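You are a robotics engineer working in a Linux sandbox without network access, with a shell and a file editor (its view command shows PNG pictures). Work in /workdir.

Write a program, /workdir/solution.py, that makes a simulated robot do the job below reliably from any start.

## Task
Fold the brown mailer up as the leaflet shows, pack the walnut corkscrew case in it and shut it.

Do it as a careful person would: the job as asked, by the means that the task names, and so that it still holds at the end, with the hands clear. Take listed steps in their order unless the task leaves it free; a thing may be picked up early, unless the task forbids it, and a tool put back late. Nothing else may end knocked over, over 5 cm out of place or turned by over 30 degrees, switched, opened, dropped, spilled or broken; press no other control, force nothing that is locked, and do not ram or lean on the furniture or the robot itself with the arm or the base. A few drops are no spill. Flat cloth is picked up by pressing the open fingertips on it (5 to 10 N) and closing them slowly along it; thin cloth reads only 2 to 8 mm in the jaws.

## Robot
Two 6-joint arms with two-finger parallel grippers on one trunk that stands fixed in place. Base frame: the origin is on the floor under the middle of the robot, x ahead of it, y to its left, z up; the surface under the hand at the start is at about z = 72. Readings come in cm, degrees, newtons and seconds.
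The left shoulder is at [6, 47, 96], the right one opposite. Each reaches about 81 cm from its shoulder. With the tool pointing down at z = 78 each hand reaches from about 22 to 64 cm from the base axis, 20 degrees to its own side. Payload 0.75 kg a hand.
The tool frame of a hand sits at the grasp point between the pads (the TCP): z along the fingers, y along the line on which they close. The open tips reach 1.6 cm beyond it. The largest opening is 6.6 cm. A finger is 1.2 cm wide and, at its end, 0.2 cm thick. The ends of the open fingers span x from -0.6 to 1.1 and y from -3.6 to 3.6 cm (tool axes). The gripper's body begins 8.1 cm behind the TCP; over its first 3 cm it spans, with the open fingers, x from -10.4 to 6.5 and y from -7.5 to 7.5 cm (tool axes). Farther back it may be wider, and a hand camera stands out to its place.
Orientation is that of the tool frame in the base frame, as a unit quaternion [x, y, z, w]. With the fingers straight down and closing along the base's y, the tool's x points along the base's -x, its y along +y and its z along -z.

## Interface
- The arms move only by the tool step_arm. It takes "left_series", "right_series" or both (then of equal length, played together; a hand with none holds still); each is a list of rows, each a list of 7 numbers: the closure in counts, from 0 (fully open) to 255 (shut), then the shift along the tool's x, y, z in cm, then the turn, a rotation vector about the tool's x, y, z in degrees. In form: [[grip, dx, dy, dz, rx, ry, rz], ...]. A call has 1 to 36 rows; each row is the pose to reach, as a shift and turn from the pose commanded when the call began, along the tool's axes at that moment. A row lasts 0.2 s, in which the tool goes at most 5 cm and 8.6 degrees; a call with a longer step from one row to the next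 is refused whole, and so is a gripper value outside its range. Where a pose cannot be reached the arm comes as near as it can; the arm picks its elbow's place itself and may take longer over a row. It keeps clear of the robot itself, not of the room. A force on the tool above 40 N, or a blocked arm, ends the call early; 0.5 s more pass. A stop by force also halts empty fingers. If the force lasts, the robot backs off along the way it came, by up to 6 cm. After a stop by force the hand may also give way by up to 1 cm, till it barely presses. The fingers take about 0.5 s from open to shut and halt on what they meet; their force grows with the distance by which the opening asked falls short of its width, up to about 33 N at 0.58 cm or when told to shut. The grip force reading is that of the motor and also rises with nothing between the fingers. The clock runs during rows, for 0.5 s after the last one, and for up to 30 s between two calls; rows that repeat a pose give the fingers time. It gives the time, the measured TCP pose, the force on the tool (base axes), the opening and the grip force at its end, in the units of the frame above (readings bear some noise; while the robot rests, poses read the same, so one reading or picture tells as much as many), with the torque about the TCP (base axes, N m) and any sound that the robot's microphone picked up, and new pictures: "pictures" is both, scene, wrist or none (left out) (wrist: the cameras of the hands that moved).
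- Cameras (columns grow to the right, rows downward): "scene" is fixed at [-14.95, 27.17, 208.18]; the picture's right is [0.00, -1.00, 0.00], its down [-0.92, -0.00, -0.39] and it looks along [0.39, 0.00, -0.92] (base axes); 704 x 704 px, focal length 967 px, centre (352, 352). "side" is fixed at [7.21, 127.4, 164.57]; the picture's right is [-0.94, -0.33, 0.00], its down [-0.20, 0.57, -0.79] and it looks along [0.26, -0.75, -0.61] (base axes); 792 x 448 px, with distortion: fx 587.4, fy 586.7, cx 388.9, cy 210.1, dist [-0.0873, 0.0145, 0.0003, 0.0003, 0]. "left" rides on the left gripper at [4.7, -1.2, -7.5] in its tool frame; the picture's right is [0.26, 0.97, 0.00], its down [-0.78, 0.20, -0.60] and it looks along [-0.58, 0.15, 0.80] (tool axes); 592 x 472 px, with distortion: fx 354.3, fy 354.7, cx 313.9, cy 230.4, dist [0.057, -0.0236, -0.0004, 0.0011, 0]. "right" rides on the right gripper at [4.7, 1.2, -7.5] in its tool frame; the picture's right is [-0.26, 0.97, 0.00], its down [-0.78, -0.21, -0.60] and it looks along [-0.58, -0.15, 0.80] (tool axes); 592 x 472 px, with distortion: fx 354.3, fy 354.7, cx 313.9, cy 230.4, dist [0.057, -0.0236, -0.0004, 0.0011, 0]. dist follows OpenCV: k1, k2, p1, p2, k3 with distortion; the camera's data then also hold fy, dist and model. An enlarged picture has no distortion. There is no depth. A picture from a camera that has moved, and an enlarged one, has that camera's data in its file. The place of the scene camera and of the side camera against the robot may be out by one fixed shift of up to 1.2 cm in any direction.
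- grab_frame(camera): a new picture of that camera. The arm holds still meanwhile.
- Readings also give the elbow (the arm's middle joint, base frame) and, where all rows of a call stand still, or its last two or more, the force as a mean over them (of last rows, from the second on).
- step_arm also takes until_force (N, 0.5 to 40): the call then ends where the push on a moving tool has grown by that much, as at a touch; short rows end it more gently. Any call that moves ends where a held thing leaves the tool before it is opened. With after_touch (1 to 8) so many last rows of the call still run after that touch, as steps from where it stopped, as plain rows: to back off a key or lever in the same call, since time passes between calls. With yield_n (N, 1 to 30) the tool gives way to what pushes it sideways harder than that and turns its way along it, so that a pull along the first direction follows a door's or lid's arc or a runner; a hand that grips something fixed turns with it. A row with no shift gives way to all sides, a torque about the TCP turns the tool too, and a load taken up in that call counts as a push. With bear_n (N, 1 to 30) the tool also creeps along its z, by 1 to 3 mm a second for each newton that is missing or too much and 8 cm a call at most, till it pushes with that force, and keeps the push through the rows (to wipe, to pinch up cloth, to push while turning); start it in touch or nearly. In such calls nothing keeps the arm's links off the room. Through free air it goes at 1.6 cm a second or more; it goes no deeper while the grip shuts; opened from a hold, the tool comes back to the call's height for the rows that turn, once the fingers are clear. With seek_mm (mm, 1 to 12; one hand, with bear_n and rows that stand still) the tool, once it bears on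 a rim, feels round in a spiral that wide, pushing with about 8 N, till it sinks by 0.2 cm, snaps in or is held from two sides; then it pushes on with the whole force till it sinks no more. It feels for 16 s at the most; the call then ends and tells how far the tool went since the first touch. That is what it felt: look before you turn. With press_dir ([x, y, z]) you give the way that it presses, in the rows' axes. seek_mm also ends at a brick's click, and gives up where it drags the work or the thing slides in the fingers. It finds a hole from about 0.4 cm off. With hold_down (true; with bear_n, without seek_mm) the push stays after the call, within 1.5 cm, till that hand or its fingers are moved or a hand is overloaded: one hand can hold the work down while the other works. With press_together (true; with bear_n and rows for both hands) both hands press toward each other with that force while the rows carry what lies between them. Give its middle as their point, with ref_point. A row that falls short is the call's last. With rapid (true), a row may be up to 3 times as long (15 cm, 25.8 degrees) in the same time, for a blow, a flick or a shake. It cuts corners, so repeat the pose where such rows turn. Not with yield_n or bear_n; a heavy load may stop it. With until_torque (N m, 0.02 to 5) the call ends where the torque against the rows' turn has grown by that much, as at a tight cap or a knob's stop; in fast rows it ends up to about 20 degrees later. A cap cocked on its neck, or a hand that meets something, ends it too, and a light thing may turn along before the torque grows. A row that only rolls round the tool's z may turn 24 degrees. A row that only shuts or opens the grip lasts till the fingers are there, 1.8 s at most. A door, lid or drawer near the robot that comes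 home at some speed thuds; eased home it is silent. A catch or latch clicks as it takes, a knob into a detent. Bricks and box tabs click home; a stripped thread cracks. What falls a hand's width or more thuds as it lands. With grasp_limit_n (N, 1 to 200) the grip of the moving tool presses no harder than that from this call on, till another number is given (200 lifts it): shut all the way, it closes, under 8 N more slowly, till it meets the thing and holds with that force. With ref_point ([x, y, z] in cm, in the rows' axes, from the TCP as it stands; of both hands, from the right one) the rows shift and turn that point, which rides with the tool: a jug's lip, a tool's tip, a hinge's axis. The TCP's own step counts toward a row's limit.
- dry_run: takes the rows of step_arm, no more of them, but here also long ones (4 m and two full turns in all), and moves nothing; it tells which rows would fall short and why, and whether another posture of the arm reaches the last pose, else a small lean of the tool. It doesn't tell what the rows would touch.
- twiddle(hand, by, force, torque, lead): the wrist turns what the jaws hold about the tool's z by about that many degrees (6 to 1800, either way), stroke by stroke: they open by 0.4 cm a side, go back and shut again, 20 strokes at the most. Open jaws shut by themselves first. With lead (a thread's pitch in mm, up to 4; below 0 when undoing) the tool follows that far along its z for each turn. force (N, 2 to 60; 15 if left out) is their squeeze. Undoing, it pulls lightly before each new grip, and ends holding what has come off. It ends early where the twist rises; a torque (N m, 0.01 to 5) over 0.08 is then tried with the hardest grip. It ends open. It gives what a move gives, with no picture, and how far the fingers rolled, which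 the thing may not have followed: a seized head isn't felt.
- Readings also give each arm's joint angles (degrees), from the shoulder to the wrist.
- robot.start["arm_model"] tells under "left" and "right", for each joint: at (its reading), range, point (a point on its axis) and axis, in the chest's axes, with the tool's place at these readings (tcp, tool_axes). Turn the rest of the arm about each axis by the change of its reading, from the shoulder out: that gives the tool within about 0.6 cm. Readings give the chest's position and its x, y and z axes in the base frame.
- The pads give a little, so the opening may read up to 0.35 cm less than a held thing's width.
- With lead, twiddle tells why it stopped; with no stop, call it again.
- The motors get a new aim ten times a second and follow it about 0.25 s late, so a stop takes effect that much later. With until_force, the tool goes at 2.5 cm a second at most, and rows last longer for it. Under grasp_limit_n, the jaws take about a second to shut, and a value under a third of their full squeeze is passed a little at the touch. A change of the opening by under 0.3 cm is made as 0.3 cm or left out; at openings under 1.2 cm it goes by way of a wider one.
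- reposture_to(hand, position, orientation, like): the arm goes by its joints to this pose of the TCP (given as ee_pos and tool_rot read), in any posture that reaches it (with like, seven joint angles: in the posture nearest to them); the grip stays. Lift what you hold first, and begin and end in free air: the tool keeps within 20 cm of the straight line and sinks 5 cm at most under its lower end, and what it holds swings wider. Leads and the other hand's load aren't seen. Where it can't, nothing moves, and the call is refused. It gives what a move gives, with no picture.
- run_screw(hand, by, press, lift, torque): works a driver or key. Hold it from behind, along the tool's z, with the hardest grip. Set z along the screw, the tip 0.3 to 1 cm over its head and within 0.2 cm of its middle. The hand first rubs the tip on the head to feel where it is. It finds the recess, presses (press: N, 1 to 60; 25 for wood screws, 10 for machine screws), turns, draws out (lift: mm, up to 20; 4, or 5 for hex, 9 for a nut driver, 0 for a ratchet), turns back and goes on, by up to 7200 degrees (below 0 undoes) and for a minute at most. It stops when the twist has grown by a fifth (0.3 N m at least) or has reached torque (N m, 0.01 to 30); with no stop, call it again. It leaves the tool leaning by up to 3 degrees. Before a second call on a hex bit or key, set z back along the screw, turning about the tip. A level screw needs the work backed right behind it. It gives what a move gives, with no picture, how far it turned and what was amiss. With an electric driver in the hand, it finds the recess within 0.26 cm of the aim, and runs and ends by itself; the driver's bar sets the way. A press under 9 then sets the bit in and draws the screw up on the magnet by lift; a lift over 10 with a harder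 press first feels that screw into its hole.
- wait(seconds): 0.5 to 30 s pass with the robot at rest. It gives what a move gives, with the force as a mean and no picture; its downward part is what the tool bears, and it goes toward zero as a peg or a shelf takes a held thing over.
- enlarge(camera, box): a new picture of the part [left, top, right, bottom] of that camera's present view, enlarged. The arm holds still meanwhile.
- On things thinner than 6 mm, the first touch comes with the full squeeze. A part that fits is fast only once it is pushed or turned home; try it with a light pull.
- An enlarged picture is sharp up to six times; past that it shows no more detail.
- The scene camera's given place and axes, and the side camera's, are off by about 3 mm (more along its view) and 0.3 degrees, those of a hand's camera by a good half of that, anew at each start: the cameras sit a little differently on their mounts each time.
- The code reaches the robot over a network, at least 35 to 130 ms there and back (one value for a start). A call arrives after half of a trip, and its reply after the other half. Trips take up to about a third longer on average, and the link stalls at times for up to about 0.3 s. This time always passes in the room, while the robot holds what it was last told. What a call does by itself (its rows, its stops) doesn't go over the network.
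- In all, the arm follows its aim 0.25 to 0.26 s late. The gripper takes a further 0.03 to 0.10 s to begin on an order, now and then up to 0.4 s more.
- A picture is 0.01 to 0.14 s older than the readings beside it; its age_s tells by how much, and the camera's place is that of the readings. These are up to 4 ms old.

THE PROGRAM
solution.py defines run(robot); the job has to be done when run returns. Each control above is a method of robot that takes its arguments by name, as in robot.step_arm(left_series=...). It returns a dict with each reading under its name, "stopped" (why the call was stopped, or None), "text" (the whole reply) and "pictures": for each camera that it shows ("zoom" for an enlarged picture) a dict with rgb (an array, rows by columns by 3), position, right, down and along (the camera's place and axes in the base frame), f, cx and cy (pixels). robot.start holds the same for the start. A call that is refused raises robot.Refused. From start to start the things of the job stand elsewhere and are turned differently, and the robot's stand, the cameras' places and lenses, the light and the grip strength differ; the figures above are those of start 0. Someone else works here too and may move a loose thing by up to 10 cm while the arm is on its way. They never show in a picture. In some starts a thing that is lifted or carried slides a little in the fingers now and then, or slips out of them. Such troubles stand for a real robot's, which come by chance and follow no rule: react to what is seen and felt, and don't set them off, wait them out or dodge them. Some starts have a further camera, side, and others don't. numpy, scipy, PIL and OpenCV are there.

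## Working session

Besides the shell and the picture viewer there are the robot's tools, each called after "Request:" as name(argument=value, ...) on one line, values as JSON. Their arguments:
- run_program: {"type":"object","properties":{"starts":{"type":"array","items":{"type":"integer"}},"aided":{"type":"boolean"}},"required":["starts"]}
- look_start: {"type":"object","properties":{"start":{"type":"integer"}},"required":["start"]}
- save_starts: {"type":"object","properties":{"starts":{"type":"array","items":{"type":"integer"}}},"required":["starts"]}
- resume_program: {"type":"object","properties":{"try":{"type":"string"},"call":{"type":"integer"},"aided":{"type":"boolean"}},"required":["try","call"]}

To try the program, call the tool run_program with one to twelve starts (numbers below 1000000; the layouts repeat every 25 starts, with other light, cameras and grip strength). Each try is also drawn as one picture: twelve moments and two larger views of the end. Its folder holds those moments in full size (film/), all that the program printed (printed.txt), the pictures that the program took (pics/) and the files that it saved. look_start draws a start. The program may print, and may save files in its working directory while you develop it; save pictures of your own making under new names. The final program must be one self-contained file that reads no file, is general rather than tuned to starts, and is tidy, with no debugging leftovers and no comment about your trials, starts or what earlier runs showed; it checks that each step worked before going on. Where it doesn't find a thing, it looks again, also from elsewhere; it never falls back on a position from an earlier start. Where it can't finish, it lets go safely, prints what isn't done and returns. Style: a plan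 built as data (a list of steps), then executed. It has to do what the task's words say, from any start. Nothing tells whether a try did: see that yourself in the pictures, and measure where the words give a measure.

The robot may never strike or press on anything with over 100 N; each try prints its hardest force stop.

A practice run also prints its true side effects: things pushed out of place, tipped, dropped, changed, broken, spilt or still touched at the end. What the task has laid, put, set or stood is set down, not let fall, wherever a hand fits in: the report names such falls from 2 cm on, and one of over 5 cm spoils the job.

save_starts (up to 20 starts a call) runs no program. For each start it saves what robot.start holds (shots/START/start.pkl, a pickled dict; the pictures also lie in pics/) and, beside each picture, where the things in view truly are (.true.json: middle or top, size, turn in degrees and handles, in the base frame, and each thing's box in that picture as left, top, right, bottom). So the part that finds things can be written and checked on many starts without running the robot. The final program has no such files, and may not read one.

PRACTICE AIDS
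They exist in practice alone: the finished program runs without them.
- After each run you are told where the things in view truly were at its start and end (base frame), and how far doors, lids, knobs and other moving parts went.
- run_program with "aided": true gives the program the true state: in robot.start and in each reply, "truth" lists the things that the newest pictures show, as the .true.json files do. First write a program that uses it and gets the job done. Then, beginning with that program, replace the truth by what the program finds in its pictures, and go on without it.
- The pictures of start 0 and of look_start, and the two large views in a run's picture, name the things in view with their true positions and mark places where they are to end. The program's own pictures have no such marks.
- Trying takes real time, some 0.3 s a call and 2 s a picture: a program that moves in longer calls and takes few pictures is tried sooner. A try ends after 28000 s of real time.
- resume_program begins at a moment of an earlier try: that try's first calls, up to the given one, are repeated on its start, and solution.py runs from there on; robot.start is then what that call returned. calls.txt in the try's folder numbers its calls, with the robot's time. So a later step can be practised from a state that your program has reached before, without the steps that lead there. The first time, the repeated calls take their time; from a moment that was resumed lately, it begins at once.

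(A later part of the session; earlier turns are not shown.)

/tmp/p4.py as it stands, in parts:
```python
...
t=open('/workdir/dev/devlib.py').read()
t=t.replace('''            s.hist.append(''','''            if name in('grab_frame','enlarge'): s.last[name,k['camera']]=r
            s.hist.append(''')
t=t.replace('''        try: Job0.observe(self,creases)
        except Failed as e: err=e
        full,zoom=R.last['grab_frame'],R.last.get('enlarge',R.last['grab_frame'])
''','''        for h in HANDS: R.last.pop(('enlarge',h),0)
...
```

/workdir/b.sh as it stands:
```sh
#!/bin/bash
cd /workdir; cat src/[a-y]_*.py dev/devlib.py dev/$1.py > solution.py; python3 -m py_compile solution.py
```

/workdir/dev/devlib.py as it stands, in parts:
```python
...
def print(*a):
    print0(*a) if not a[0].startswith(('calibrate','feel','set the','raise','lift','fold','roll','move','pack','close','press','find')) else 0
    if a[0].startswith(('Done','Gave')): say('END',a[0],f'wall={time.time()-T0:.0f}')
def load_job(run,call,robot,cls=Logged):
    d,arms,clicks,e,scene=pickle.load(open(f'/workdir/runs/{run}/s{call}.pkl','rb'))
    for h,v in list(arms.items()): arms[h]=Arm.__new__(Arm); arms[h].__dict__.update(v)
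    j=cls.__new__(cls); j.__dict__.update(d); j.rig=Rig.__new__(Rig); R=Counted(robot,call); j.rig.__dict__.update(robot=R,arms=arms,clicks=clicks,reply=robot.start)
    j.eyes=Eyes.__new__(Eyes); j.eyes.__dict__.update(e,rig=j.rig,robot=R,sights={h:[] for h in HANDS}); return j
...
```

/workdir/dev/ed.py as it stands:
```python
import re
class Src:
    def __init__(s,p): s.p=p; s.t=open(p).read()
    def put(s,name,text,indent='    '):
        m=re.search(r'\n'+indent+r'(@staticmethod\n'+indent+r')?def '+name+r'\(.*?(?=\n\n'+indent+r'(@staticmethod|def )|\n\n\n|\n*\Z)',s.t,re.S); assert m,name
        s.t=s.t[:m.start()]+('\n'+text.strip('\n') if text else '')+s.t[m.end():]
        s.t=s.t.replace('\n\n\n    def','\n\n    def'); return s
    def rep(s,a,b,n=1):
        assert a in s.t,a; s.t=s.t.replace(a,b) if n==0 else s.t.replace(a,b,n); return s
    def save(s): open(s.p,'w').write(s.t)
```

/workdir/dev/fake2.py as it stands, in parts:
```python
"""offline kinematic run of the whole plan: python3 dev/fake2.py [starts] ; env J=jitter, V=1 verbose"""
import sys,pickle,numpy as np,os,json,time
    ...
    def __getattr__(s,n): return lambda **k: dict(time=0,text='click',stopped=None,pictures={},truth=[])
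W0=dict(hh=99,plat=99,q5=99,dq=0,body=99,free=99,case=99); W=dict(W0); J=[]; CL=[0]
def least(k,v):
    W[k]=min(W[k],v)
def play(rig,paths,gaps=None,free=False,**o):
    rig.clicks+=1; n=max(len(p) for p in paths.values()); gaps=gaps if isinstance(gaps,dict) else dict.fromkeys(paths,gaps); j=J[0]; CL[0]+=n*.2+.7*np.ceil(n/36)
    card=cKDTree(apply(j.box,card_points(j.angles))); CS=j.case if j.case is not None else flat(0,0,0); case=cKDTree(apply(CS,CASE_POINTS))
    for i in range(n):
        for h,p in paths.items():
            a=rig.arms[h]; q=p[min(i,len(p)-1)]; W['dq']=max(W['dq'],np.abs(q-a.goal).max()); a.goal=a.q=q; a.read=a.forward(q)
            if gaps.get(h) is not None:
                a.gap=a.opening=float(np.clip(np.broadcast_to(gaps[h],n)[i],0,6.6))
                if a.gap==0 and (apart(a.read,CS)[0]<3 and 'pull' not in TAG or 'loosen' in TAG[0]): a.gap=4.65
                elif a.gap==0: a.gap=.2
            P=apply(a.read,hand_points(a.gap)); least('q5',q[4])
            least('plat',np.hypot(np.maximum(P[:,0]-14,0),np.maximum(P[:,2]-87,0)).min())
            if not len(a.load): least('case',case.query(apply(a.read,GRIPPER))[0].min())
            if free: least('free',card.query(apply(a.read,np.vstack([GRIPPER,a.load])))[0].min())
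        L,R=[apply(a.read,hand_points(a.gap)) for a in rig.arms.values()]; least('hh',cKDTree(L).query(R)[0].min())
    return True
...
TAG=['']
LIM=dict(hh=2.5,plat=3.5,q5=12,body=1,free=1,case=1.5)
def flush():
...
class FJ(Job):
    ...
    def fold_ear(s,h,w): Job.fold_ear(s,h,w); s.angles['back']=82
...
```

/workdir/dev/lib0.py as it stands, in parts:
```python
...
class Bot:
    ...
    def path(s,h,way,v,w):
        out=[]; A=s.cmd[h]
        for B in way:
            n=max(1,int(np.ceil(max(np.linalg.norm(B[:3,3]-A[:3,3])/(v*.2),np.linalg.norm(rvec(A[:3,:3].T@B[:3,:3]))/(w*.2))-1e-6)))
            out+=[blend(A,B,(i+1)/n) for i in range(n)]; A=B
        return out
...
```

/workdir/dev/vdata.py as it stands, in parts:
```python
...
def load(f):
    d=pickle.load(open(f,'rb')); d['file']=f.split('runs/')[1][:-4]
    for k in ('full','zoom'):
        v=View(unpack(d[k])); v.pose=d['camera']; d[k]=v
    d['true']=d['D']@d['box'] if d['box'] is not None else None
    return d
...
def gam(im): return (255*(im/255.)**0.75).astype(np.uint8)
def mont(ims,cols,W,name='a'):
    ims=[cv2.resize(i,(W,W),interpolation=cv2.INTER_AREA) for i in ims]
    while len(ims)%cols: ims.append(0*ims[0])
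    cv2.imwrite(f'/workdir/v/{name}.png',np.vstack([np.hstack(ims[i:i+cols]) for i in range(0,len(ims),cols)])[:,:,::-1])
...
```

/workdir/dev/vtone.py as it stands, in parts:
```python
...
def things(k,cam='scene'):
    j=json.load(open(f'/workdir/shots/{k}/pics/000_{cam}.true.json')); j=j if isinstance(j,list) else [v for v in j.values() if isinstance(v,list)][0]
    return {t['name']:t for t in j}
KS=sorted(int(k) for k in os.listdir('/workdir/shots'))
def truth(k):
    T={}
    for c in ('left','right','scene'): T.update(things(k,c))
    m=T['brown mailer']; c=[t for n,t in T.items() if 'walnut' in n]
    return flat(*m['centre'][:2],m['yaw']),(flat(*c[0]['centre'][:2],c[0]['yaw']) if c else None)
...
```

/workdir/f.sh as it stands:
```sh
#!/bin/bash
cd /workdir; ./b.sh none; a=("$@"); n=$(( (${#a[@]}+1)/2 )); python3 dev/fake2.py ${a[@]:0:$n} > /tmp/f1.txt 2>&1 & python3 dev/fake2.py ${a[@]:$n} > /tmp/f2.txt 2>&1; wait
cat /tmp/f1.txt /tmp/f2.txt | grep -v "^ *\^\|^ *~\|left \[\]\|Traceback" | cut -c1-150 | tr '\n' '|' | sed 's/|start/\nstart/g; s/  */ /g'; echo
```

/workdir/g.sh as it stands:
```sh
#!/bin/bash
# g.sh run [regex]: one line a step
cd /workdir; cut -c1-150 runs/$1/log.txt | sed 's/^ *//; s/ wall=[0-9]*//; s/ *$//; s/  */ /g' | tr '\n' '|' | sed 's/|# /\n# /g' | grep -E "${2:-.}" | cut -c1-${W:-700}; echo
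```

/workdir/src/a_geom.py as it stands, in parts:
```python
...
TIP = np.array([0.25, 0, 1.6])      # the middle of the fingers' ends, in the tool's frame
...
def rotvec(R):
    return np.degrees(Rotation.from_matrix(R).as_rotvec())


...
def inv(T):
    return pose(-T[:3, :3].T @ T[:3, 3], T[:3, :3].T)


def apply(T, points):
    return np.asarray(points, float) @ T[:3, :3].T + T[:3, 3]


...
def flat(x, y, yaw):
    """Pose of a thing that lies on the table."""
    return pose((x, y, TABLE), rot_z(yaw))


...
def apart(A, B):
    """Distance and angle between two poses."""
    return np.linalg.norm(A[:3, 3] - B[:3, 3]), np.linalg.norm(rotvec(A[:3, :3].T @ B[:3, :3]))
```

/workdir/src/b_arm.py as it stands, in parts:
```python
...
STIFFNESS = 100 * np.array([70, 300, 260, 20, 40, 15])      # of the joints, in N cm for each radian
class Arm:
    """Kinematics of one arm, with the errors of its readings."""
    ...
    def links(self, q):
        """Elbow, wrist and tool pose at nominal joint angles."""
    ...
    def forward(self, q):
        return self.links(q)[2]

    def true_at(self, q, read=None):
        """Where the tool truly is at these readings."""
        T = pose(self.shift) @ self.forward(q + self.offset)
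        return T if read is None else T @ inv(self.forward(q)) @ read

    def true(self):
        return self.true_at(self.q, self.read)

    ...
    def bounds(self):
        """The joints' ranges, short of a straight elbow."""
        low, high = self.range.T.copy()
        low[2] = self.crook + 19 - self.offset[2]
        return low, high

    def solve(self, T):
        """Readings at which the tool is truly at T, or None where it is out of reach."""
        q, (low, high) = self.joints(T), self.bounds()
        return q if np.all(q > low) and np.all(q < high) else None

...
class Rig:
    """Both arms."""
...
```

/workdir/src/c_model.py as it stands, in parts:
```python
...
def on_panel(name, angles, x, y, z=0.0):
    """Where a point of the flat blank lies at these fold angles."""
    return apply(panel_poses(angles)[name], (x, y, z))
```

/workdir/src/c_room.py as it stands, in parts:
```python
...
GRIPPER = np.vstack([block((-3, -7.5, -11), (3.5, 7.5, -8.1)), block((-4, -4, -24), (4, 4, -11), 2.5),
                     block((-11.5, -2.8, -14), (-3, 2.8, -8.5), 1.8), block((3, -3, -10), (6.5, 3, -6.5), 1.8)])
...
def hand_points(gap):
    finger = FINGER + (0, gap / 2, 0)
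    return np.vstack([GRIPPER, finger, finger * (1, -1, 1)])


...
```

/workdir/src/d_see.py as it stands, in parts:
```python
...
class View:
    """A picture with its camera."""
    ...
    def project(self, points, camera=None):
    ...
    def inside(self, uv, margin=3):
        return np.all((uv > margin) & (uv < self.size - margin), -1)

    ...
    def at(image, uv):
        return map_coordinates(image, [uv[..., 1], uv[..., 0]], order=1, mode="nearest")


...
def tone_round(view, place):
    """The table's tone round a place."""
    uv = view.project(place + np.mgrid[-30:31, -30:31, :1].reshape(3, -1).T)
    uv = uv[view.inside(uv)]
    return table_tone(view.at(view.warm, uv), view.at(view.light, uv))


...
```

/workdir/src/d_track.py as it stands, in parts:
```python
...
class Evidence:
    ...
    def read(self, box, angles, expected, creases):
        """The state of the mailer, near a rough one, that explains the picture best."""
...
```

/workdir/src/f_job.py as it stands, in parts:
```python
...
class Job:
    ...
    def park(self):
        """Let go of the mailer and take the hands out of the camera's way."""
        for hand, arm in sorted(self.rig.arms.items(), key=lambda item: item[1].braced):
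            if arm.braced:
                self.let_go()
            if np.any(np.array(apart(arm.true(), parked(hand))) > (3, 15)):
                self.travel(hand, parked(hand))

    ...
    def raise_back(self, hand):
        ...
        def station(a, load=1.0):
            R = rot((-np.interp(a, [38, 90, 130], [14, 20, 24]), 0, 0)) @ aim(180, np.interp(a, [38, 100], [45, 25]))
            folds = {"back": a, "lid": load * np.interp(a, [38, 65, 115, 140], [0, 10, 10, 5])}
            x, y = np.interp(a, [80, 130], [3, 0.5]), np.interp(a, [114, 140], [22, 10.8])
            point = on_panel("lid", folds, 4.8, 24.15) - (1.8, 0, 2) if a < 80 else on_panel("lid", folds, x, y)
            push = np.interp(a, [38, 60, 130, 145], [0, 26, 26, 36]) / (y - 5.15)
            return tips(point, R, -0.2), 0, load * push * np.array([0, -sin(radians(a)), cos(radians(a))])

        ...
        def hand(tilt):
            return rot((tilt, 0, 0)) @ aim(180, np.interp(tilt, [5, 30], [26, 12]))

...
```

```bash
cd /workdir; cat > dev/off2.py <<'EOF'
"""offline: friction force along the rows of a step. usage: off2.py RUN CALL 'j.fold_ear("left","back")' hand [calls]"""
import sys,pickle,glob,types,os
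os.chdir('/tmp')
exec(''.join(open(f).read() for f in sorted(glob.glob('/workdir/src/[a-y]_*.py')))+open('/workdir/dev/devlib.py').read())
class Fake:
    Refused=ZeroDivisionError; start=pickle.load(open('/workdir/shots/13/start.pkl','rb'))
j=load_job(sys.argv[1],int(sys.argv[2]),Fake(),Job0); N=[int(sys.argv[2])]
def jac(a,q):
    T=a.forward(q); return np.array([np.r_[(E[:3,3]-T[:3,3])/100,np.radians(rotvec(E[:3,:3]@T[:3,:3].T))] for E in (a.forward(q+.01*e) for e in np.eye(6))]).T/radians(.01)
def fric(a,q,s): return np.linalg.solve(jac(a,q).T,np.radians(a.lag)*STIFFNESS/100*s)[:3]
import itertools; SG=np.array(list(itertools.product((-1,1),repeat=6)))
def play(rig,paths,gaps=None,free=False,**o):
    N[0]+=1; h=sys.argv[4]; a=rig.arms[h]; q0=a.goal.copy()
    rows=rig.rows(paths,gaps if isinstance(gaps,dict) else dict.fromkeys(paths,gaps))
    if h in paths and (len(sys.argv)<6 or str(N[0]) in sys.argv[5].split(',')):
        print0('call',N[0],len(rows))
        for k,q in enumerate(paths[h]):
            if k%int(os.environ.get('S',1))==0:
                Ji=np.linalg.inv(jac(a,q).T)[:3]; tau=np.radians(a.lag)*STIFFNESS/100; T=a.true_at(q); el,wr,_=a.links(q)
                print0('  ',k+1,q.round(0),'F',np.linalg.norm(Ji@(tau*np.sign(q-q0))).round(),'worst',np.linalg.norm((SG*tau)@Ji.T,axis=1).max().round(),'tip',apply(T,TIP).round(1),'wrist',wr.round(0),'low',(apply(T,GRIPPER)[:,2].min()-72).round(1))
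            q0=q
    for h in paths:
        a=rig.arms[h]; a.commanded=rows[-1][h][0]; a.q=a.goal.copy(); a.read=a.forward(a.q); a.gap=max(a.opening,.2)
Rig.play=play; j.dwell=lambda s:0; j.check_hooked=lambda *a:0
eval(sys.argv[3])
EOF
sed -n '214,222p' runs/083_start72/calls.txt | tr '\n' '|'; python3 dev/off2.py 083_start72 213 'j.fold_ear("left","back")' left 219;  sed -n '51,58p' runs/083_start30/calls.txt | tr '\n' '|'; S=2 python3 dev/off2.py 083_start30 50 'j.bring(flat(37.8,4.5,-90))' left 53,54,55
```

```text
214 382.0 s step_arm|215 383.2 s step_arm|216 384.6 s step_arm|217 385.8 s step_arm|218 388.4 s step_arm|219 389.9 s step_arm|220 392.5 s step_arm|221 394.9 s step_arm|222 397.5 s step_arm|call 219 4
   1 [ 15.  49.  86.  61.  64. -36.] F 17.0 worst 18.0 tip [47.8 17.9 77.3] wrist [52. 34. 90.] low 5.1
   2 [ 17.  50.  85.  63.  62. -36.] F 17.0 worst 18.0 tip [47.5 16.6 76.2] wrist [52. 33. 89.] low 4.1
   3 [ 19.  52.  84.  64.  61. -36.] F 18.0 worst 18.0 tip [47.2 15.2 75.2] wrist [51. 32. 88.] low 3.0
   4 [ 20.  54.  83.  65.  60. -36.] F 18.0 worst 18.0 tip [47.  13.8 74.1] wrist [51. 30. 87.] low 1.9
51 59.9 s step_arm|52 62.9 s step_arm|53 64.2 s step_arm|54 66.2 s step_arm|55 69.7 s step_arm|56 72.1 s step_arm|57 74.7 s step_arm|58 77.8 s step_arm|call 53 3
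   1 [ 50.  16. 134.  -0.  26.  89.] F 12.0 worst 17.0 tip [25.6 23.  75.9] wrist [25. 25. 97.] low 11.6
   3 [ 50.  22. 134.  -0.  20.  88.] F 17.0 worst 17.0 tip [25.6 23.  73. ] wrist [25. 25. 94.] low 8.8
call 54 23
   1 [ 50.  22. 134.  -0.  20.  88.] F 12.0 worst 17.0 tip [25.5 23.1 72.7] wrist [25. 25. 94.] low 8.5
   3 [ 50.  24. 134.  -0.  19.  88.] F 12.0 worst 17.0 tip [25.4 23.3 72. ] wrist [25. 25. 93.] low 7.8
   5 [ 50.  24. 133.  -0.  19.  88.] F 17.0 worst 17.0 tip [25.8 23.  72.1] wrist [25. 25. 93.] low 7.9
   7 [ 49.  25. 131.  -0.  20.  89.] F 17.0 worst 17.0 tip [26.7 22.5 72.1] wrist [26. 24. 93.] low 7.9
   9 [ 49.  25. 130.  -0.  21.  89.] F 17.0 worst 17.0 tip [27.6 21.9 72.2] wrist [26. 24. 93.] low 7.9
   11 [ 48.  27. 126.  -0.  23.  89.] F 17.0 worst 17.0 tip [29.3 20.9 72.2] wrist [28. 23. 93.] low 7.9
   13 [ 47.  29. 121.  -0.  25.  89.] F 17.0 worst 17.0 tip [30.9 19.9 72.1] wrist [30. 22. 93.] low 7.9
   15 [ 46.  31. 117.  -0.  28.  89.] F 17.0 worst 17.0 tip [32.6 18.9 72.1] wrist [31. 21. 93.] low 7.8
   17 [ 45.  33. 112.  -0.  30.  89.] F 17.0 worst 17.0 tip [34.3 17.9 72.1] wrist [33. 20. 93.] low 7.8
   19 [ 45.  35. 108.  -1.  33.  89.] F 17.0 worst 17.0 tip [35.9 16.9 72. ] wrist [35. 19. 93.] low 7.8
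   21 [ 44.  37. 103.  -1.  36.  89.] F 18.0 worst 18.0 tip [37.6 15.9 72. ] wrist [36. 18. 93.] low 7.7
   23 [44. 40. 98. -1. 39. 89.] F 18.0 worst 18.0 tip [39.2 14.9 72. ] wrist [38. 17. 93.] low 7.7
call 55 8
   1 [44. 40. 97. -1. 38. 89.] F 18.0 worst 18.0 tip [39.2 14.9 71.7] wrist [38. 17. 93.] low 7.4
   3 [44. 38. 98. -1. 40. 89.] F 18.0 worst 18.0 tip [39.2 14.9 73. ] wrist [38. 17. 94.] low 8.7
   5 [44. 36. 98. -1. 42. 89.] F 18.0 worst 18.0 tip [39.2 14.9 75. ] wrist [38. 17. 96.] low 10.7
   7 [44. 33. 98. -1. 45. 89.] F 8.0 worst 18.0 tip [39.2 14.9 77. ] wrist [38. 17. 98.] low 12.7
```

```bash
cd /workdir; ls runs/083_start72/film runs/083_start30/film | tr '\n' ' '; python3 - <<'EOF'
exec(open('/workdir/dev/vdata.py').read())
a=load(sorted(glob.glob('/workdir/runs/083_start72/look22*.pkl'))[0]); b=load(sorted(glob.glob('/workdir/runs/083_start30/look06*.pkl'))[0])
mont([gam(a['full'].rgb),gam(b['full'].rgb)],2,600)
EOF
```

```text
runs/083_start30/film: 00_0s.png 01_70s.png 02_173s.png 03_285s.png 04_411s.png 05_543s.png 06_695s.png 07_859s.png 08_974s.png 09_1071s.png 10_1206s.png 11_1395s.png  runs/083_start72/film: 00_0s.png 01_67s.png 02_125s.png 03_243s.png 04_369s.png 05_474s.png 06_649s.png 07_802s.png 08_917s.png 09_1009s.png 10_1112s.png 11_1285s.png Traceback (most recent call last):
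  File "<stdin>", line 2, in <module>
IndexError: list index out of range
```

View /workdir/v/a.png

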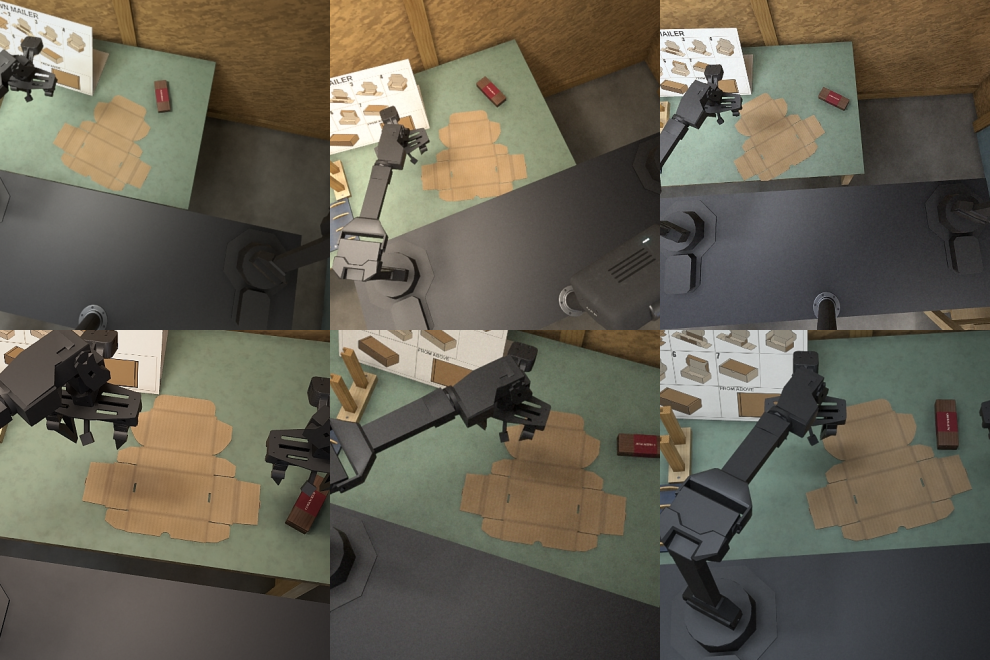

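```bash
cd /workdir; python3 - <<'EOF'
import cv2,numpy as np,glob,json
a=cv2.imread('runs/083_start72/film/05_474s.png'); b=cv2.imread('runs/083_start30/film/01_70s.png'); c=cv2.imread('runs/083_start30/film/02_173s.png'); print(a.shape)
cv2.imwrite('v/a.png',np.hstack([cv2.resize(i,None,fx=520/i.shape[0],fy=520/i.shape[0]) for i in (a,b)]))
for k in range(25):
    for cam in ('scene','side','left'):
        try: j=json.load(open(f'shots/{k}/pics/000_{cam}.true.json'))
        except: continue
        j=j if isinstance(j,list) else [v for v in j.values() if isinstance(v,list)][0]
        L=[t for t in j if 'leaflet' in t['name']]
        if L: print(k,L[0]['centre'],L[0]['yaw'],L[0]['size'] if k==0 else '',end='; '); break
EOF
```

```text
(400, 640, 3)
22 [60.6, 43.2, 85.3] -86.0 ; 24 [65.5, 42.2, 85.3] -96.0 ; 
```

View /workdir/v/a.png

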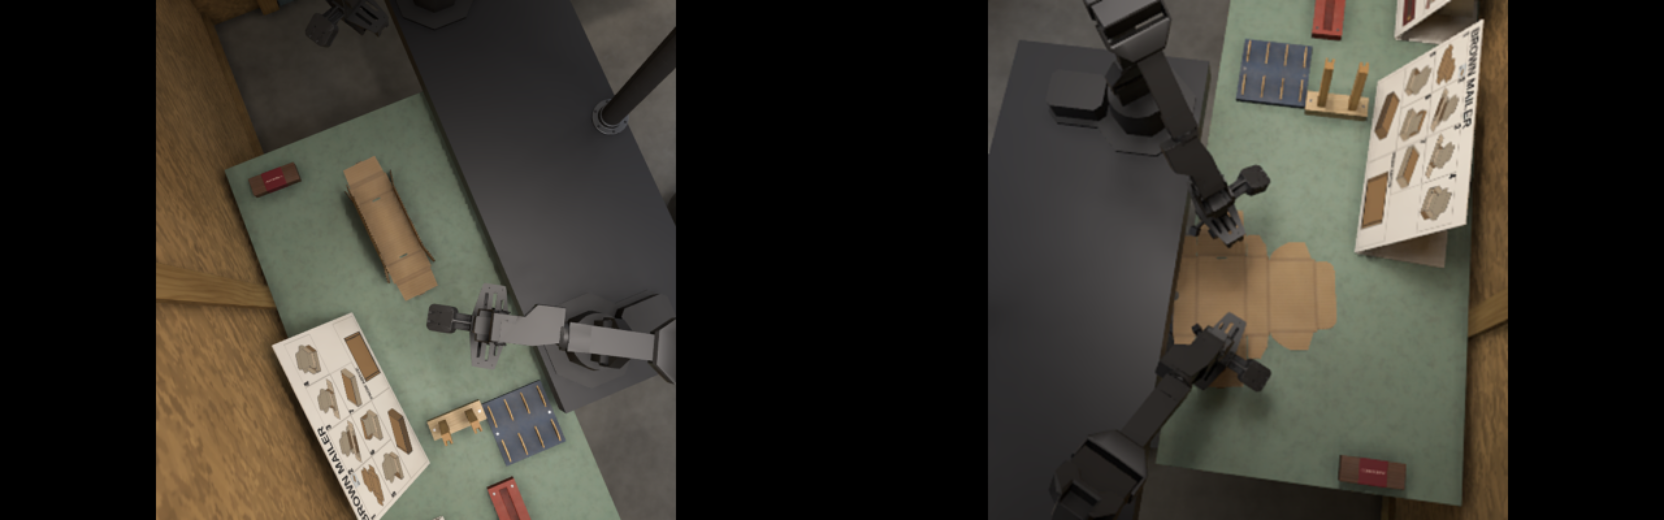

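```bash
cd /workdir; cat > /tmp/c4.py <<'EOF'
exec(open('/workdir/dev/vtone.py').read().split("if __name__")[0])
for k in KS:
    for cam in ('scene','side','left','right'):
        try: T=things(k,cam)
        except: continue
        if 'mailer leaflet' in T: print(k,k%25,T['mailer leaflet']); break
out={}
for k in KS:
    s=pickle.load(open(f'/workdir/shots/{k}/start.pkl','rb')); v=View(s['pictures']['scene']); B,_=truth(k)
    x,y=np.meshgrid(np.arange(40,75,.25),np.arange(5,60,.25)); uv=v.project(np.stack([x,y,0*x+72],-1)); tab=tone_round(v,B[:3,3])
    L=v.at(v.light,uv); t=v.at(v.warm,uv)-tab; Lt=np.median(L[np.abs(t)<.03]); m=((L>1.3*Lt)&(t>.06)&(t<.2)&v.inside(uv)).astype(np.uint8)
    m=cv2.morphologyEx(m,cv2.MORPH_OPEN,np.ones((3,3),np.uint8))>0
    if m.sum()>200:
        i=np.argmin((x+.5*y)[m]); out.setdefault(k%25,[]).append((float(x[m][i]),float(y[m][i])))
for k in sorted(out): print(k,out[k],end='; ')
EOF
python3 /tmp/c4.py | cut -c1-1500
```

```text
22 22 {'name': 'mailer leaflet', 'centre': [60.6, 43.2, 85.3], 'size': [42.0, 19.3, 26.5], 'yaw': -86.0, 'tilt': 0, 'foot_top_z': [72.0, 98.5], 'box': [520, 35, 704, 390]}
24 24 {'name': 'mailer leaflet', 'centre': [65.5, 42.2, 85.3], 'size': [42.0, 19.3, 26.5], 'yaw': -96.0, 'tilt': 0, 'foot_top_z': [72.0, 98.5], 'box': [64, 141, 266, 295]}
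30 5 {'name': 'mailer leaflet', 'centre': [64.2, 45.6, 85.3], 'size': [42.0, 19.3, 26.5], 'yaw': -93.0, 'tilt': 0, 'foot_top_z': [72.0, 98.5], 'box': [496, 26, 671, 363]}
49 24 {'name': 'mailer leaflet', 'centre': [65.5, 42.2, 85.3], 'size': [42.0, 19.3, 26.5], 'yaw': -96.0, 'tilt': 0, 'foot_top_z': [72.0, 98.5], 'box': [26, 239, 251, 387]}
55 5 {'name': 'mailer leaflet', 'centre': [64.2, 45.6, 85.3], 'size': [42.0, 19.3, 26.5], 'yaw': -93.0, 'tilt': 0, 'foot_top_z': [72.0, 98.5], 'box': [535, 71, 704, 408]}
70 20 {'name': 'mailer leaflet', 'centre': [65.3, 51.9, 85.3], 'size': [42.0, 19.3, 26.5], 'yaw': -90.0, 'tilt': 0, 'foot_top_z': [72.0, 98.5], 'box': [23, 77, 322, 259]}
74 24 {'name': 'mailer leaflet', 'centre': [65.5, 42.2, 85.3], 'size': [42.0, 19.3, 26.5], 'yaw': -96.0, 'tilt': 0, 'foot_top_z': [72.0, 98.5], 'box': [406, 394, 704, 600]}
86 11 {'name': 'mailer leaflet', 'centre': [70.5, 47.8, 85.3], 'size': [42.0, 19.3, 26.5], 'yaw': -92.0, 'tilt': 0, 'foot_top_z': [72.0, 98.5], 'box': [21, 93, 343, 303]}
0 [(62.75, 30.75), (62.5, 30.75), (63.0, 31.0)]; 1 [(59.25, 26.0), (59.75, 25.25), (60.75, 36.0)]; 2 [(58.25, 25.25), (57.75, 24.0), (56.75, 33.75)]; 3 [(63.5, 16.25), (44.25, 54.0), (63.75, 17.25)]; 4 [(54.25, 32.25), (53.5, 24.25), (53.5, 21.5)]; 5 [(53.75, 25.5), (54.5, 26.0), (53.75, 26.0), (54.0, 25.0)]; 6 [(63.75, 28.75), (64.25, 28.5), (64.75, 29.0)]; 7 [(64.0, 45.25), (65.75, 31.5), (64.25, 45.25)]; 8 [(63.25, 32.5), (62.25, 18.75), (62.25, 18.25)]; 9 [(59.25, 34.5), (40.0, 59.25), (59.25, 23.5)]; 10 [(51.75, 29.0), (52.0, 20.0), (51.75, 20.25)]; 11 [(62.0, 26.25), (60.5, 27.75), (60.75, 38.25)]; 12 [(54.0, 21.25), (54.25, 22.25)]; 13 [(55.5, 32.25), (57.0, 40.5)]; 14 [(40.5, 52.5), (40.0, 52.75)]; 15 [(61.5, 32.75), (61.25, 32.0)]; 16 [(56.0, 41.0), (54.25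, 30.0)]; 17 [(60.25, 39.0), (60.5, 39.75), (61.25, 39.5)]; 18 [(45.5, 52.75), (62.75, 23.75)]; 19 [(63.75, 26.5), (64.25, 27.75)]; 20 [(56.5, 38.5), (56.0, 32.0)]; 21 [(59.25, 20.0), (59.25, 18.75)]; 22 [(52.5, 22.75), (51.75, 22.0)]; 23 [(60.5, 22.75), (58.5, 21.0)]; 24 [(55.0, 23.25), (54.0, 22.5), (54.5, 21.75)]; 
```

```bash
cd /workdir; python3 - <<'EOF'
t=open('dev/fake2.py').read()
if 'leaf' not in t:
    t=t.replace("W0=dict(hh=99,","LEAF=cKDTree([(51.7+.45*z+d,y,72+z) for y in np.arange(18.5,62,.7) for z in np.arange(0,26.5,.7) for d in ((0,) if y>19 else np.arange(0,19-.7*z,.7))])\nW0=dict(leaf=99,hh=99,")
    t=t.replace("least('q5',q[4])","least('q5',q[4]); least('leaf',LEAF.query(P)[0].min())").replace("LIM=dict(","LIM=dict(leaf=3,")
open('dev/fake2.py','w').write(t)
EOF
./f.sh 0 22 10 4 | sed 's/ free=0\.[0-9]//g' | cut -c1-1000; python3 - <<'EOF'
exec(open('/workdir/dev/vdata.py').read())
# leaflet slope from a picture with known pose
s=pickle.load(open('/workdir/shots/86/start.pkl','rb')); v=View(s['pictures']['scene']); im=gam(v.rgb).copy(); T=flat(70.5,47.8,-92)
for d,c in ((0,(255,0,0)),(5,(0,0,255))):
    P=v.project(apply(T,[(21,-9.65,0),(-21,-9.65,0),(-21,d,26.5),(21,d,26.5)])); cv2.polylines(im,[np.int32(P)],True,c)
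P=v.project(apply(T,[(21,-9.65,0),(21,9.65,0)])); cv2.polylines(im,[np.int32(P)],True,(0,255,0))
cv2.imwrite('/workdir/v/a.png',im[40:340,0:400,::-1])
EOF
```

```text
start 0 [53. -7.] 40 -17.75| 146s raise the front wall q5=10.3 dq=21| 211s lift the lid leaf=0.1| 251s raise the back wall leaf=0.1| 307s fold in the left back ear leaf=0.1| 576s raise the left outer wall| 616s roll in the left inner wall| 658s set the mailer square for the lid| 719s fold the left wing leaf=1.5| left None 814s cpu 18
start 22 [ 43. -14.] 23 -26.5| 175s raise the front wall q5=10.1 dq=21| 240s lift the lid leaf=0.1| 280s raise the back wall leaf=0.1| 336s fold in the left back ear leaf=0.1| 413s fold in the right back ear case=1.2| 605s raise the left outer wall| 645s roll in the left inner wall| 686s set the mailer square for the lid| 748s fold the left wing leaf=1.5| left None 842s cpu 18
start 10 [ 61. -13.] -160 -33.5| 52s set the mailer square for the front wall plat=3.0| 160s raise the front wall q5=10.2 dq=20| 225s lift the lid leaf=0.1| 266s raise the back wall leaf=0.1| 322s fold in the left back ear leaf=0.1| 591s raise the left outer wall| 630s roll in the left inner wall| 672s set the mailer square for the lid| 733s fold the left wing leaf=1.5| left None 828s cpu 17
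start 4 [ 47. -16.] 52 -28.0| 66s set the mailer square for the front wall plat=1.9| 146s raise the front wall q5=9.7 dq=20| 211s lift the lid leaf=0.1| 251s raise the back wall leaf=0.1| 307s fold in the left back ear leaf=0.1| 384s fold in the right back ear case=1.2| 576s raise the left outer wall| 616s roll in the left inner wall| 657s set the mailer square for the lid| 719s fold the left wing leaf=1.5| left None 813s cpu 18|
```

View /workdir/v/a.png

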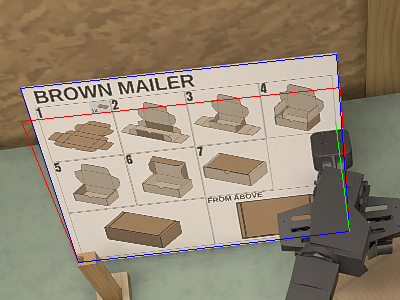

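```bash
cd /workdir; cat > /tmp/c5.py <<'EOF'
exec(open('/workdir/dev/vtone.py').read().split("if __name__")[0])
from scipy.optimize import minimize
from multiprocessing import Pool
Q=np.array([(21,-9.65,0),(-21,-9.65,0),(-21,5,26.5),(21,5,26.5)])
def one(k):
    s=pickle.load(open(f'/workdir/shots/{k}/start.pkl','rb')); B,_=truth(k); ims=[]
    for cam in ('scene','side'):
        if cam not in s['pictures']: continue
        v=View(s['pictures'][cam]); tab=tone_round(v,B[:3,3]); t=v.warm-tab; Lt=np.median(v.light[np.abs(t)<.03])
        w=((v.light>1.15*Lt)&(t>.05)&(t<.2)).astype(np.float32)-(t<.04)*.7-(t>.35)*(v.light<Lt)*.5
        ims.append((v,w[::2,::2].astype(np.float32)))
    def sc(x):
        r=0
        for v,w in ims:
            m=np.zeros(w.shape,np.uint8); cv2.fillConvexPoly(m,np.int32(v.project(apply(flat(*x),Q))*8),1,shift=4); r+=cv2.sumElems(w*m)[0]
        return -r
    x=min(((x,y,a) for x in range(56,80,3) for y in range(32,66,4) for a in (-105,-97,-90,-83,-75)),key=sc)
    x=minimize(sc,x,method='Nelder-Mead',options=dict(initial_simplex=np.array(x)+np.r_[np.zeros((1,3)),np.diag([2,3,5.])])).x
    return [k,*x,*apply(flat(*x),Q[0])[:2]]
cv2.setNumThreads(1)
with Pool(2) as p: R=np.array(p.map(one,KS))
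np.save('/workdir/dev/leaf.npy',R)
for r in R[np.argsort(R[:,4]+.5*R[:,5])][:16]: print(int(r[0]),int(r[0])%25,r[1:].round(1))
print([ (int(r[0]),r[1:4].round(1)) for r in R if r[0] in (22,24,30,70,86)])
EOF
python3 /tmp/c5.py
```

```text
10 10 [ 61.2  40.2 -90.1  51.5  19.2]
85 10 [ 61.2  41.  -90.1  51.5  20. ]
60 10 [ 61.5  40.8 -88.9  52.2  19.6]
72 22 [ 60.5  43.2 -86.1  52.3  21.6]
22 22 [ 61.   43.7 -86.2  52.7  22.1]
79 4 [ 63.6  42.3 -91.5  53.4  21.5]
4 4 [ 63.9  42.4 -90.8  53.9  21.5]
54 4 [ 63.9  42.8 -90.8  53.9  21.9]
62 12 [ 63.3  42.1 -87.7  54.5  20.8]
12 12 [ 63.1  42.6 -87.6  54.3  21.2]
74 24 [ 66.4  41.6 -95.6  54.7  21.7]
49 24 [ 66.1  42.1 -94.7  54.8  21.9]
24 24 [ 66.3  42.7 -95.4  54.7  22.7]
55 5 [ 64.2  46.1 -92.5  53.6  25.5]
5 5 [ 64.4  45.7 -92.1  54.   25. ]
80 5 [ 65.1  45.4 -92.7  54.5  24.9]
[(22, array([ 61. ,  43.7, -86.2])), (24, array([ 66.3,  42.7, -95.4])), (30, array([ 65.2,  45.8, -92.6])), (70, array([ 65.5,  51.9, -90. ])), (86, array([ 70.8,  47.8, -92.5]))]
```

```bash
cd /workdir; cat > dev/off3.py <<'EOF'
"""offline: clearance to the worst leaflets. usage: off3.py RUN CALL code"""
import sys,pickle,glob,types,os
os.chdir('/tmp')
exec(''.join(open(f).read() for f in sorted(glob.glob('/workdir/src/[a-y]_*.py')))+open('/workdir/dev/devlib.py').read())
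class Fake:
    Refused=ZeroDivisionError; start=pickle.load(open('/workdir/shots/13/start.pkl','rb'))
j=load_job(sys.argv[1],int(sys.argv[2]),Fake(),Job0); N=[0]
P=np.array([(x,-9.65+.553*z+d,z) for x in np.arange(-21,21.1,.5) for z in np.arange(0,26.6,.5) for d in ((0,) if x<20.9 else np.arange(0,19.3-.728*z,.5))])
LEAF=cKDTree(np.vstack([apply(flat(*p),P) for p in ((61.2,40.2,-90),(60.5,43.2,-86))]))
def play(rig,paths,gaps=None,free=False,**o):
    N[0]+=1; h='left'; a=rig.arms[h]
    rows=rig.rows(paths,gaps if isinstance(gaps,dict) else dict.fromkeys(paths,gaps))
    if h in paths:
        H=hand_points(a.opening); D=np.array([LEAF.query(apply(a.true_at(q),H))[0] for q in paths[h]]); k,i=np.unravel_index(D.argmin(),D.shape); T=a.true_at(paths[h][k])
        if D.min()<4: print0('call',N[0],'free' if free else '',f'row {k+1}/{len(D)} d={D.min():.1f} last={D[-1].min():.1f}','tool pt',H[i].round(),'world',apply(T,H[i]).round(),'tip',apply(T,TIP).round())
    for h in paths:
        a=rig.arms[h]; a.commanded=rows[-1][h][0]; a.q=a.goal.copy(); a.read=a.forward(a.q); a.gap=max(a.opening,.2)
Rig.play=play; j.dwell=lambda s:0; j.check_hooked=lambda *a:0
for c in sys.argv[3:]: print0('>>',c); N[0]=0; exec(c); j.park()
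EOF
grep "^# lift the lid\|^# raise the back\|^# fold in the left back\|^# fold the left wing" runs/083_start72/log.txt | cut -c1-60; W=1200 ./g.sh 083_start72 "lift the lid|raise the back"; python3 dev/off3.py 083_start72 $(grep "^# lift the lid" runs/083_start72/log.txt | sed 's/.*call=//; s/ .*//') 'j.box=flat(35,4.5,-85); j.lift_lid("left")' 'j.raise_back("left")' 'j.box=flat(38,2.5,-89); j.fold_ear("left","back")' 'j.fold_ear("left","front")' 'j.lift_side("left")' 'j.roll_side("left")' 'j.box=flat(40,1.5,-91); j.fold_wing("left")'
```

```text
# lift the lid  t=244 call=155 wall=357
# raise the back wall  t=300 call=178 wall=437
# fold in the left back ear  t=378 call=213 wall=541
# fold in the left back ear  t=413 call=232 wall=594
# fold in the left back ear  t=448 call=251 wall=658
# fold in the left back ear  t=484 call=270 wall=716
# fold the left wing  t=1123 call=555 wall=1772
# lift the lid t=244 call=155|held R(-0.1 -0.2 -0.0) g6.6 F16 F=88 @35.7,4.8 -85|lifted L(-0.0 -0.0 0.2) g6.6 F27 H(-0.1 -0.2 -0.0)F20 B=6 F=88 lid=5 @35.7,4.8 -85|rolled L(-0.2 -0.0 0.2) g6.6 F20 H(-0.1 -0.2 -0.0)F20 B=8 F=88 lid=7 @35.7,4.8 -85|past L(-0.1 -0.1 0.1) g6.6 F18 H(-0.1 -0.2 -0.0)F16 B=28 F=88 lw=8 lid=13 @35.7,4.8 -84|up L(0.4 -0.1 0.3) g6.6 F16 H(-0.1 -0.2 -0.0)F19 B=76 F=88 lw=6 lid=10 @35.7,4.8 -84|off H(-0.0 -0.3 -0.0)F15 B=38 F=88 @35.6,4.7 -85|=> B=38 @35.0,4.4 -84
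# raise the back wall t=300 call=178|held R(0.2 -0.1 -0.1) g6.6 F20 B=38 F=88 @35.6,4.7 -85|upright L(-0.1 -0.1 -0.2) g0.0 F17 H(0.1 -0.1 -0.1)F22 B=113 F=88 lid=8 @35.5,4.7 -84|over L(0.7 -1.3 1.3) g0.0 F30 H(0.2 -0.0 -0.1)F23 B=142 F=86 lbe=-10 lid=21 rbe=-10 @35.6,4.7 -84|off H(0.1 -0.0 -0.1)F21 B=88 F=84 lbe=-13 lid=9 rbe=-13 @35.5,4.8 -84|=> B=88 lbe=-13 lid=10 rbe=-13 @34.9,4.4 -84 (scene: lid=48)

>> j.box=flat(35,4.5,-85); j.lift_lid("left")
call 4 free row 10/10 d=2.1 last=2.1 tool pt [ 2.  8. -8.] world [58. 19. 88.] tip [50. 15. 79.]
call 5 free row 3/4 d=0.1 last=0.1 tool pt [ 3.  6. -6.] world [57. 19. 81.] tip [50. 15. 74.]
call 6  row 2/19 d=0.1 last=2.3 tool pt [ 2.  8. -8.] world [58. 19. 81.] tip [50. 16. 72.]
call 7  row 1/6 d=2.4 last=3.0 tool pt [ 4.  8. -8.] world [55. 17. 81.] tip [47. 12. 73.]
call 8  row 5/9 d=1.7 last=2.2 tool pt [ 4.  8. -8.] world [54. 21. 81.] tip [47. 13. 75.]
call 9  row 1/14 d=2.4 last=6.1 tool pt [-2.  8. -8.] world [55. 18. 83.] tip [47. 12. 76.]
call 11  row 9/9 d=2.6 last=2.6 tool pt [-1.  8. -8.] world [56. 19. 86.] tip [49. 14. 77.]
call 12 free row 1/5 d=3.0 last=5.4 tool pt [-1.  8. -8.] world [56. 19. 87.] tip [49. 14. 78.]
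>> j.raise_back("left")
call 4 free row 11/11 d=0.1 last=0.1 tool pt [ -3.   6. -10.] world [65. 22. 96.] tip [57. 15. 87.]
call 5 free row 2/4 d=0.0 last=0.1 tool pt [  0.   5. -11.] world [63. 22. 92.] tip [56. 12. 85.]
call 6  row 2/17 d=0.2 last=19.5 tool pt [  1.   8. -11.] world [62. 19. 89.] tip [53.  9. 83.]
>> j.box=flat(38,2.5,-89); j.fold_ear("left","back")
call 5 free row 10/10 d=0.1 last=0.1 tool pt [-12.  -3. -14.] world [61. 28. 90.] tip [48. 19. 78.]
call 6 free row 1/4 d=0.0 last=0.2 tool pt [ -8.   3. -14.] world [58. 30. 85.] tip [48. 18. 77.]
call 7  row 4/17 d=0.1 last=6.6 tool pt [-10.   3. -11.] world [56. 24. 80.] tip [43. 14. 74.]
>> j.fold_ear("left","front")
>> j.lift_side("left")
>> j.roll_side("left")
>> j.box=flat(40,1.5,-91); j.fold_wing("left")
call 6 free row 4/4 d=2.2 last=2.2 tool pt [-12.   3.  -8.] world [59. 19. 90.] tip [47. 12. 84.]
call 7  row 1/17 d=2.8 last=17.6 tool pt [-12.   3.  -8.] world [58. 19. 90.] tip [46. 12. 84.]
```

```bash
cd /workdir; cat > /tmp/p5.py <<'EOF'
import sys; sys.path.insert(0,'/workdir/dev')
from ed import Src
s=Src('/workdir/src/f_job.py')
s.rep("x, y = np.interp(a, [80, 130], [3, 0.5]), np.interp(a, [114, 140], [22, 10.8])","x, y = np.interp(a, [45, 110], [-0.5, 0.5]), np.interp(a, [114, 140], [22, 10.8])")
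s.rep('on_panel("lid", folds, 4.8, 24.15) - (1.8, 0, 2) if a < 80','on_panel("lid", folds, x, 24.15) - (0, 0, 2) if a < 80')
s.save()
t=open('/workdir/dev/off3.py').read()
t=t.replace("for c in sys.argv[3:]: print0('>>',c); N[0]=0; exec(c); j.park()","""W={}; reach0=Arm.reach
def reach(a,T):
    q=reach0(a,T); W['miss'+a.hand[0]]=max(W.get('miss'+a.hand[0],0),apart(a.true_at(q),T)[1]); return q
Arm.reach=reach
for c in sys.argv[3:]:
    N[0]=0; W.clear()
    try: exec(c); j.park()
    except Failed as e: print0(e); j.holder=None
    print0('>>',c,' '.join(f'{k}={v:.1f}' for k,v in W.items()))""")
t=t.replace("        if D.min()<4:","        W['leaf']=min(W.get('leaf',99),D.min()); W['q5']=min(W.get('q5',99),min(q[4] for q in paths[h]) if not free else 99); W['elbow']=min(W.get('elbow',199),min(q[2]-a.bounds()[0][2] for q in paths[h]))\n        if D.min()<float(os.environ.get('D',0)):")
open('/workdir/dev/off3.py','w').write(t)
EOF
python3 /tmp/p5.py; a=(); for p in 35,4.5,-85 35,2.5,-85 35,2.5,-88 35,1,-85 35,1,-88 34,1,-88 34,2.5,-90 35,-1,-85; do a+=("j.angles.update(back=0); j.box=flat($p); j.lift_lid('left')" "j.raise_back('left')"); done; python3 dev/off3.py 083_start72 155 "${a[@]}" | sed 's/j.angles.update(back=0); j.box=//'; python3 -c "
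import pickle; print(pickle.load(open('/workdir/shots/0/start.pkl','rb'))['arm_model']['left']['range'])"
```

```text
>> flat(35,4.5,-85); j.lift_lid('left') missr=0.0 missl=0.0 leaf=0.1 q5=45.8 elbow=18.9
>> j.raise_back('left') missr=0.0 missl=0.3 leaf=0.1 q5=57.9 elbow=1.4
>> flat(35,2.5,-85); j.lift_lid('left') missr=0.0 missl=0.0 leaf=0.8 q5=45.7 elbow=11.7
>> j.raise_back('left') missr=0.0 missl=2.8 leaf=0.1 q5=58.8 elbow=1.6
>> flat(35,2.5,-88); j.lift_lid('left') missr=0.0 missl=0.6 leaf=1.4 q5=49.0 elbow=3.6
>> j.raise_back('left') missr=0.0 missl=6.6 leaf=0.1 q5=61.3 elbow=0.0
>> flat(35,1,-85); j.lift_lid('left') missr=0.0 missl=0.4 leaf=2.2 q5=45.8 elbow=4.7
>> j.raise_back('left') missr=0.0 missl=4.9 leaf=0.2 q5=59.6 elbow=0.0
>> flat(35,1,-88); j.lift_lid('left') missr=0.0 missl=2.9 leaf=2.2 q5=49.2 elbow=0.0
>> j.raise_back('left') missr=0.0 missl=8.8 leaf=0.2 q5=62.2 elbow=0.0
>> flat(34,1,-88); j.lift_lid('left') missr=0.0 missl=0.8 leaf=3.0 q5=47.7 elbow=2.8
>> j.raise_back('left') missr=0.0 missl=6.2 leaf=0.5 q5=60.7 elbow=0.0
>> flat(34,2.5,-90); j.lift_lid('left') missr=0.0 missl=0.4 leaf=2.1 q5=49.7 elbow=5.1
>> j.raise_back('left') missr=0.0 missl=6.5 leaf=0.2 q5=61.5 elbow=0.0
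>> flat(35,-1,-85); j.lift_lid('left') missr=0.0 missl=3.5 leaf=3.4 q5=46.1 elbow=0.0
>> j.raise_back('left') missr=0.0 missl=7.9 leaf=0.8 q5=60.9 elbow=0.0
[[-175.0, 175.0], [-104.0, 70.0], [0.0, 0.0], [2.0, 178.0], [-175.0, 175.0], [-105.0, 126.0], [-175.0, 175.0]]
```

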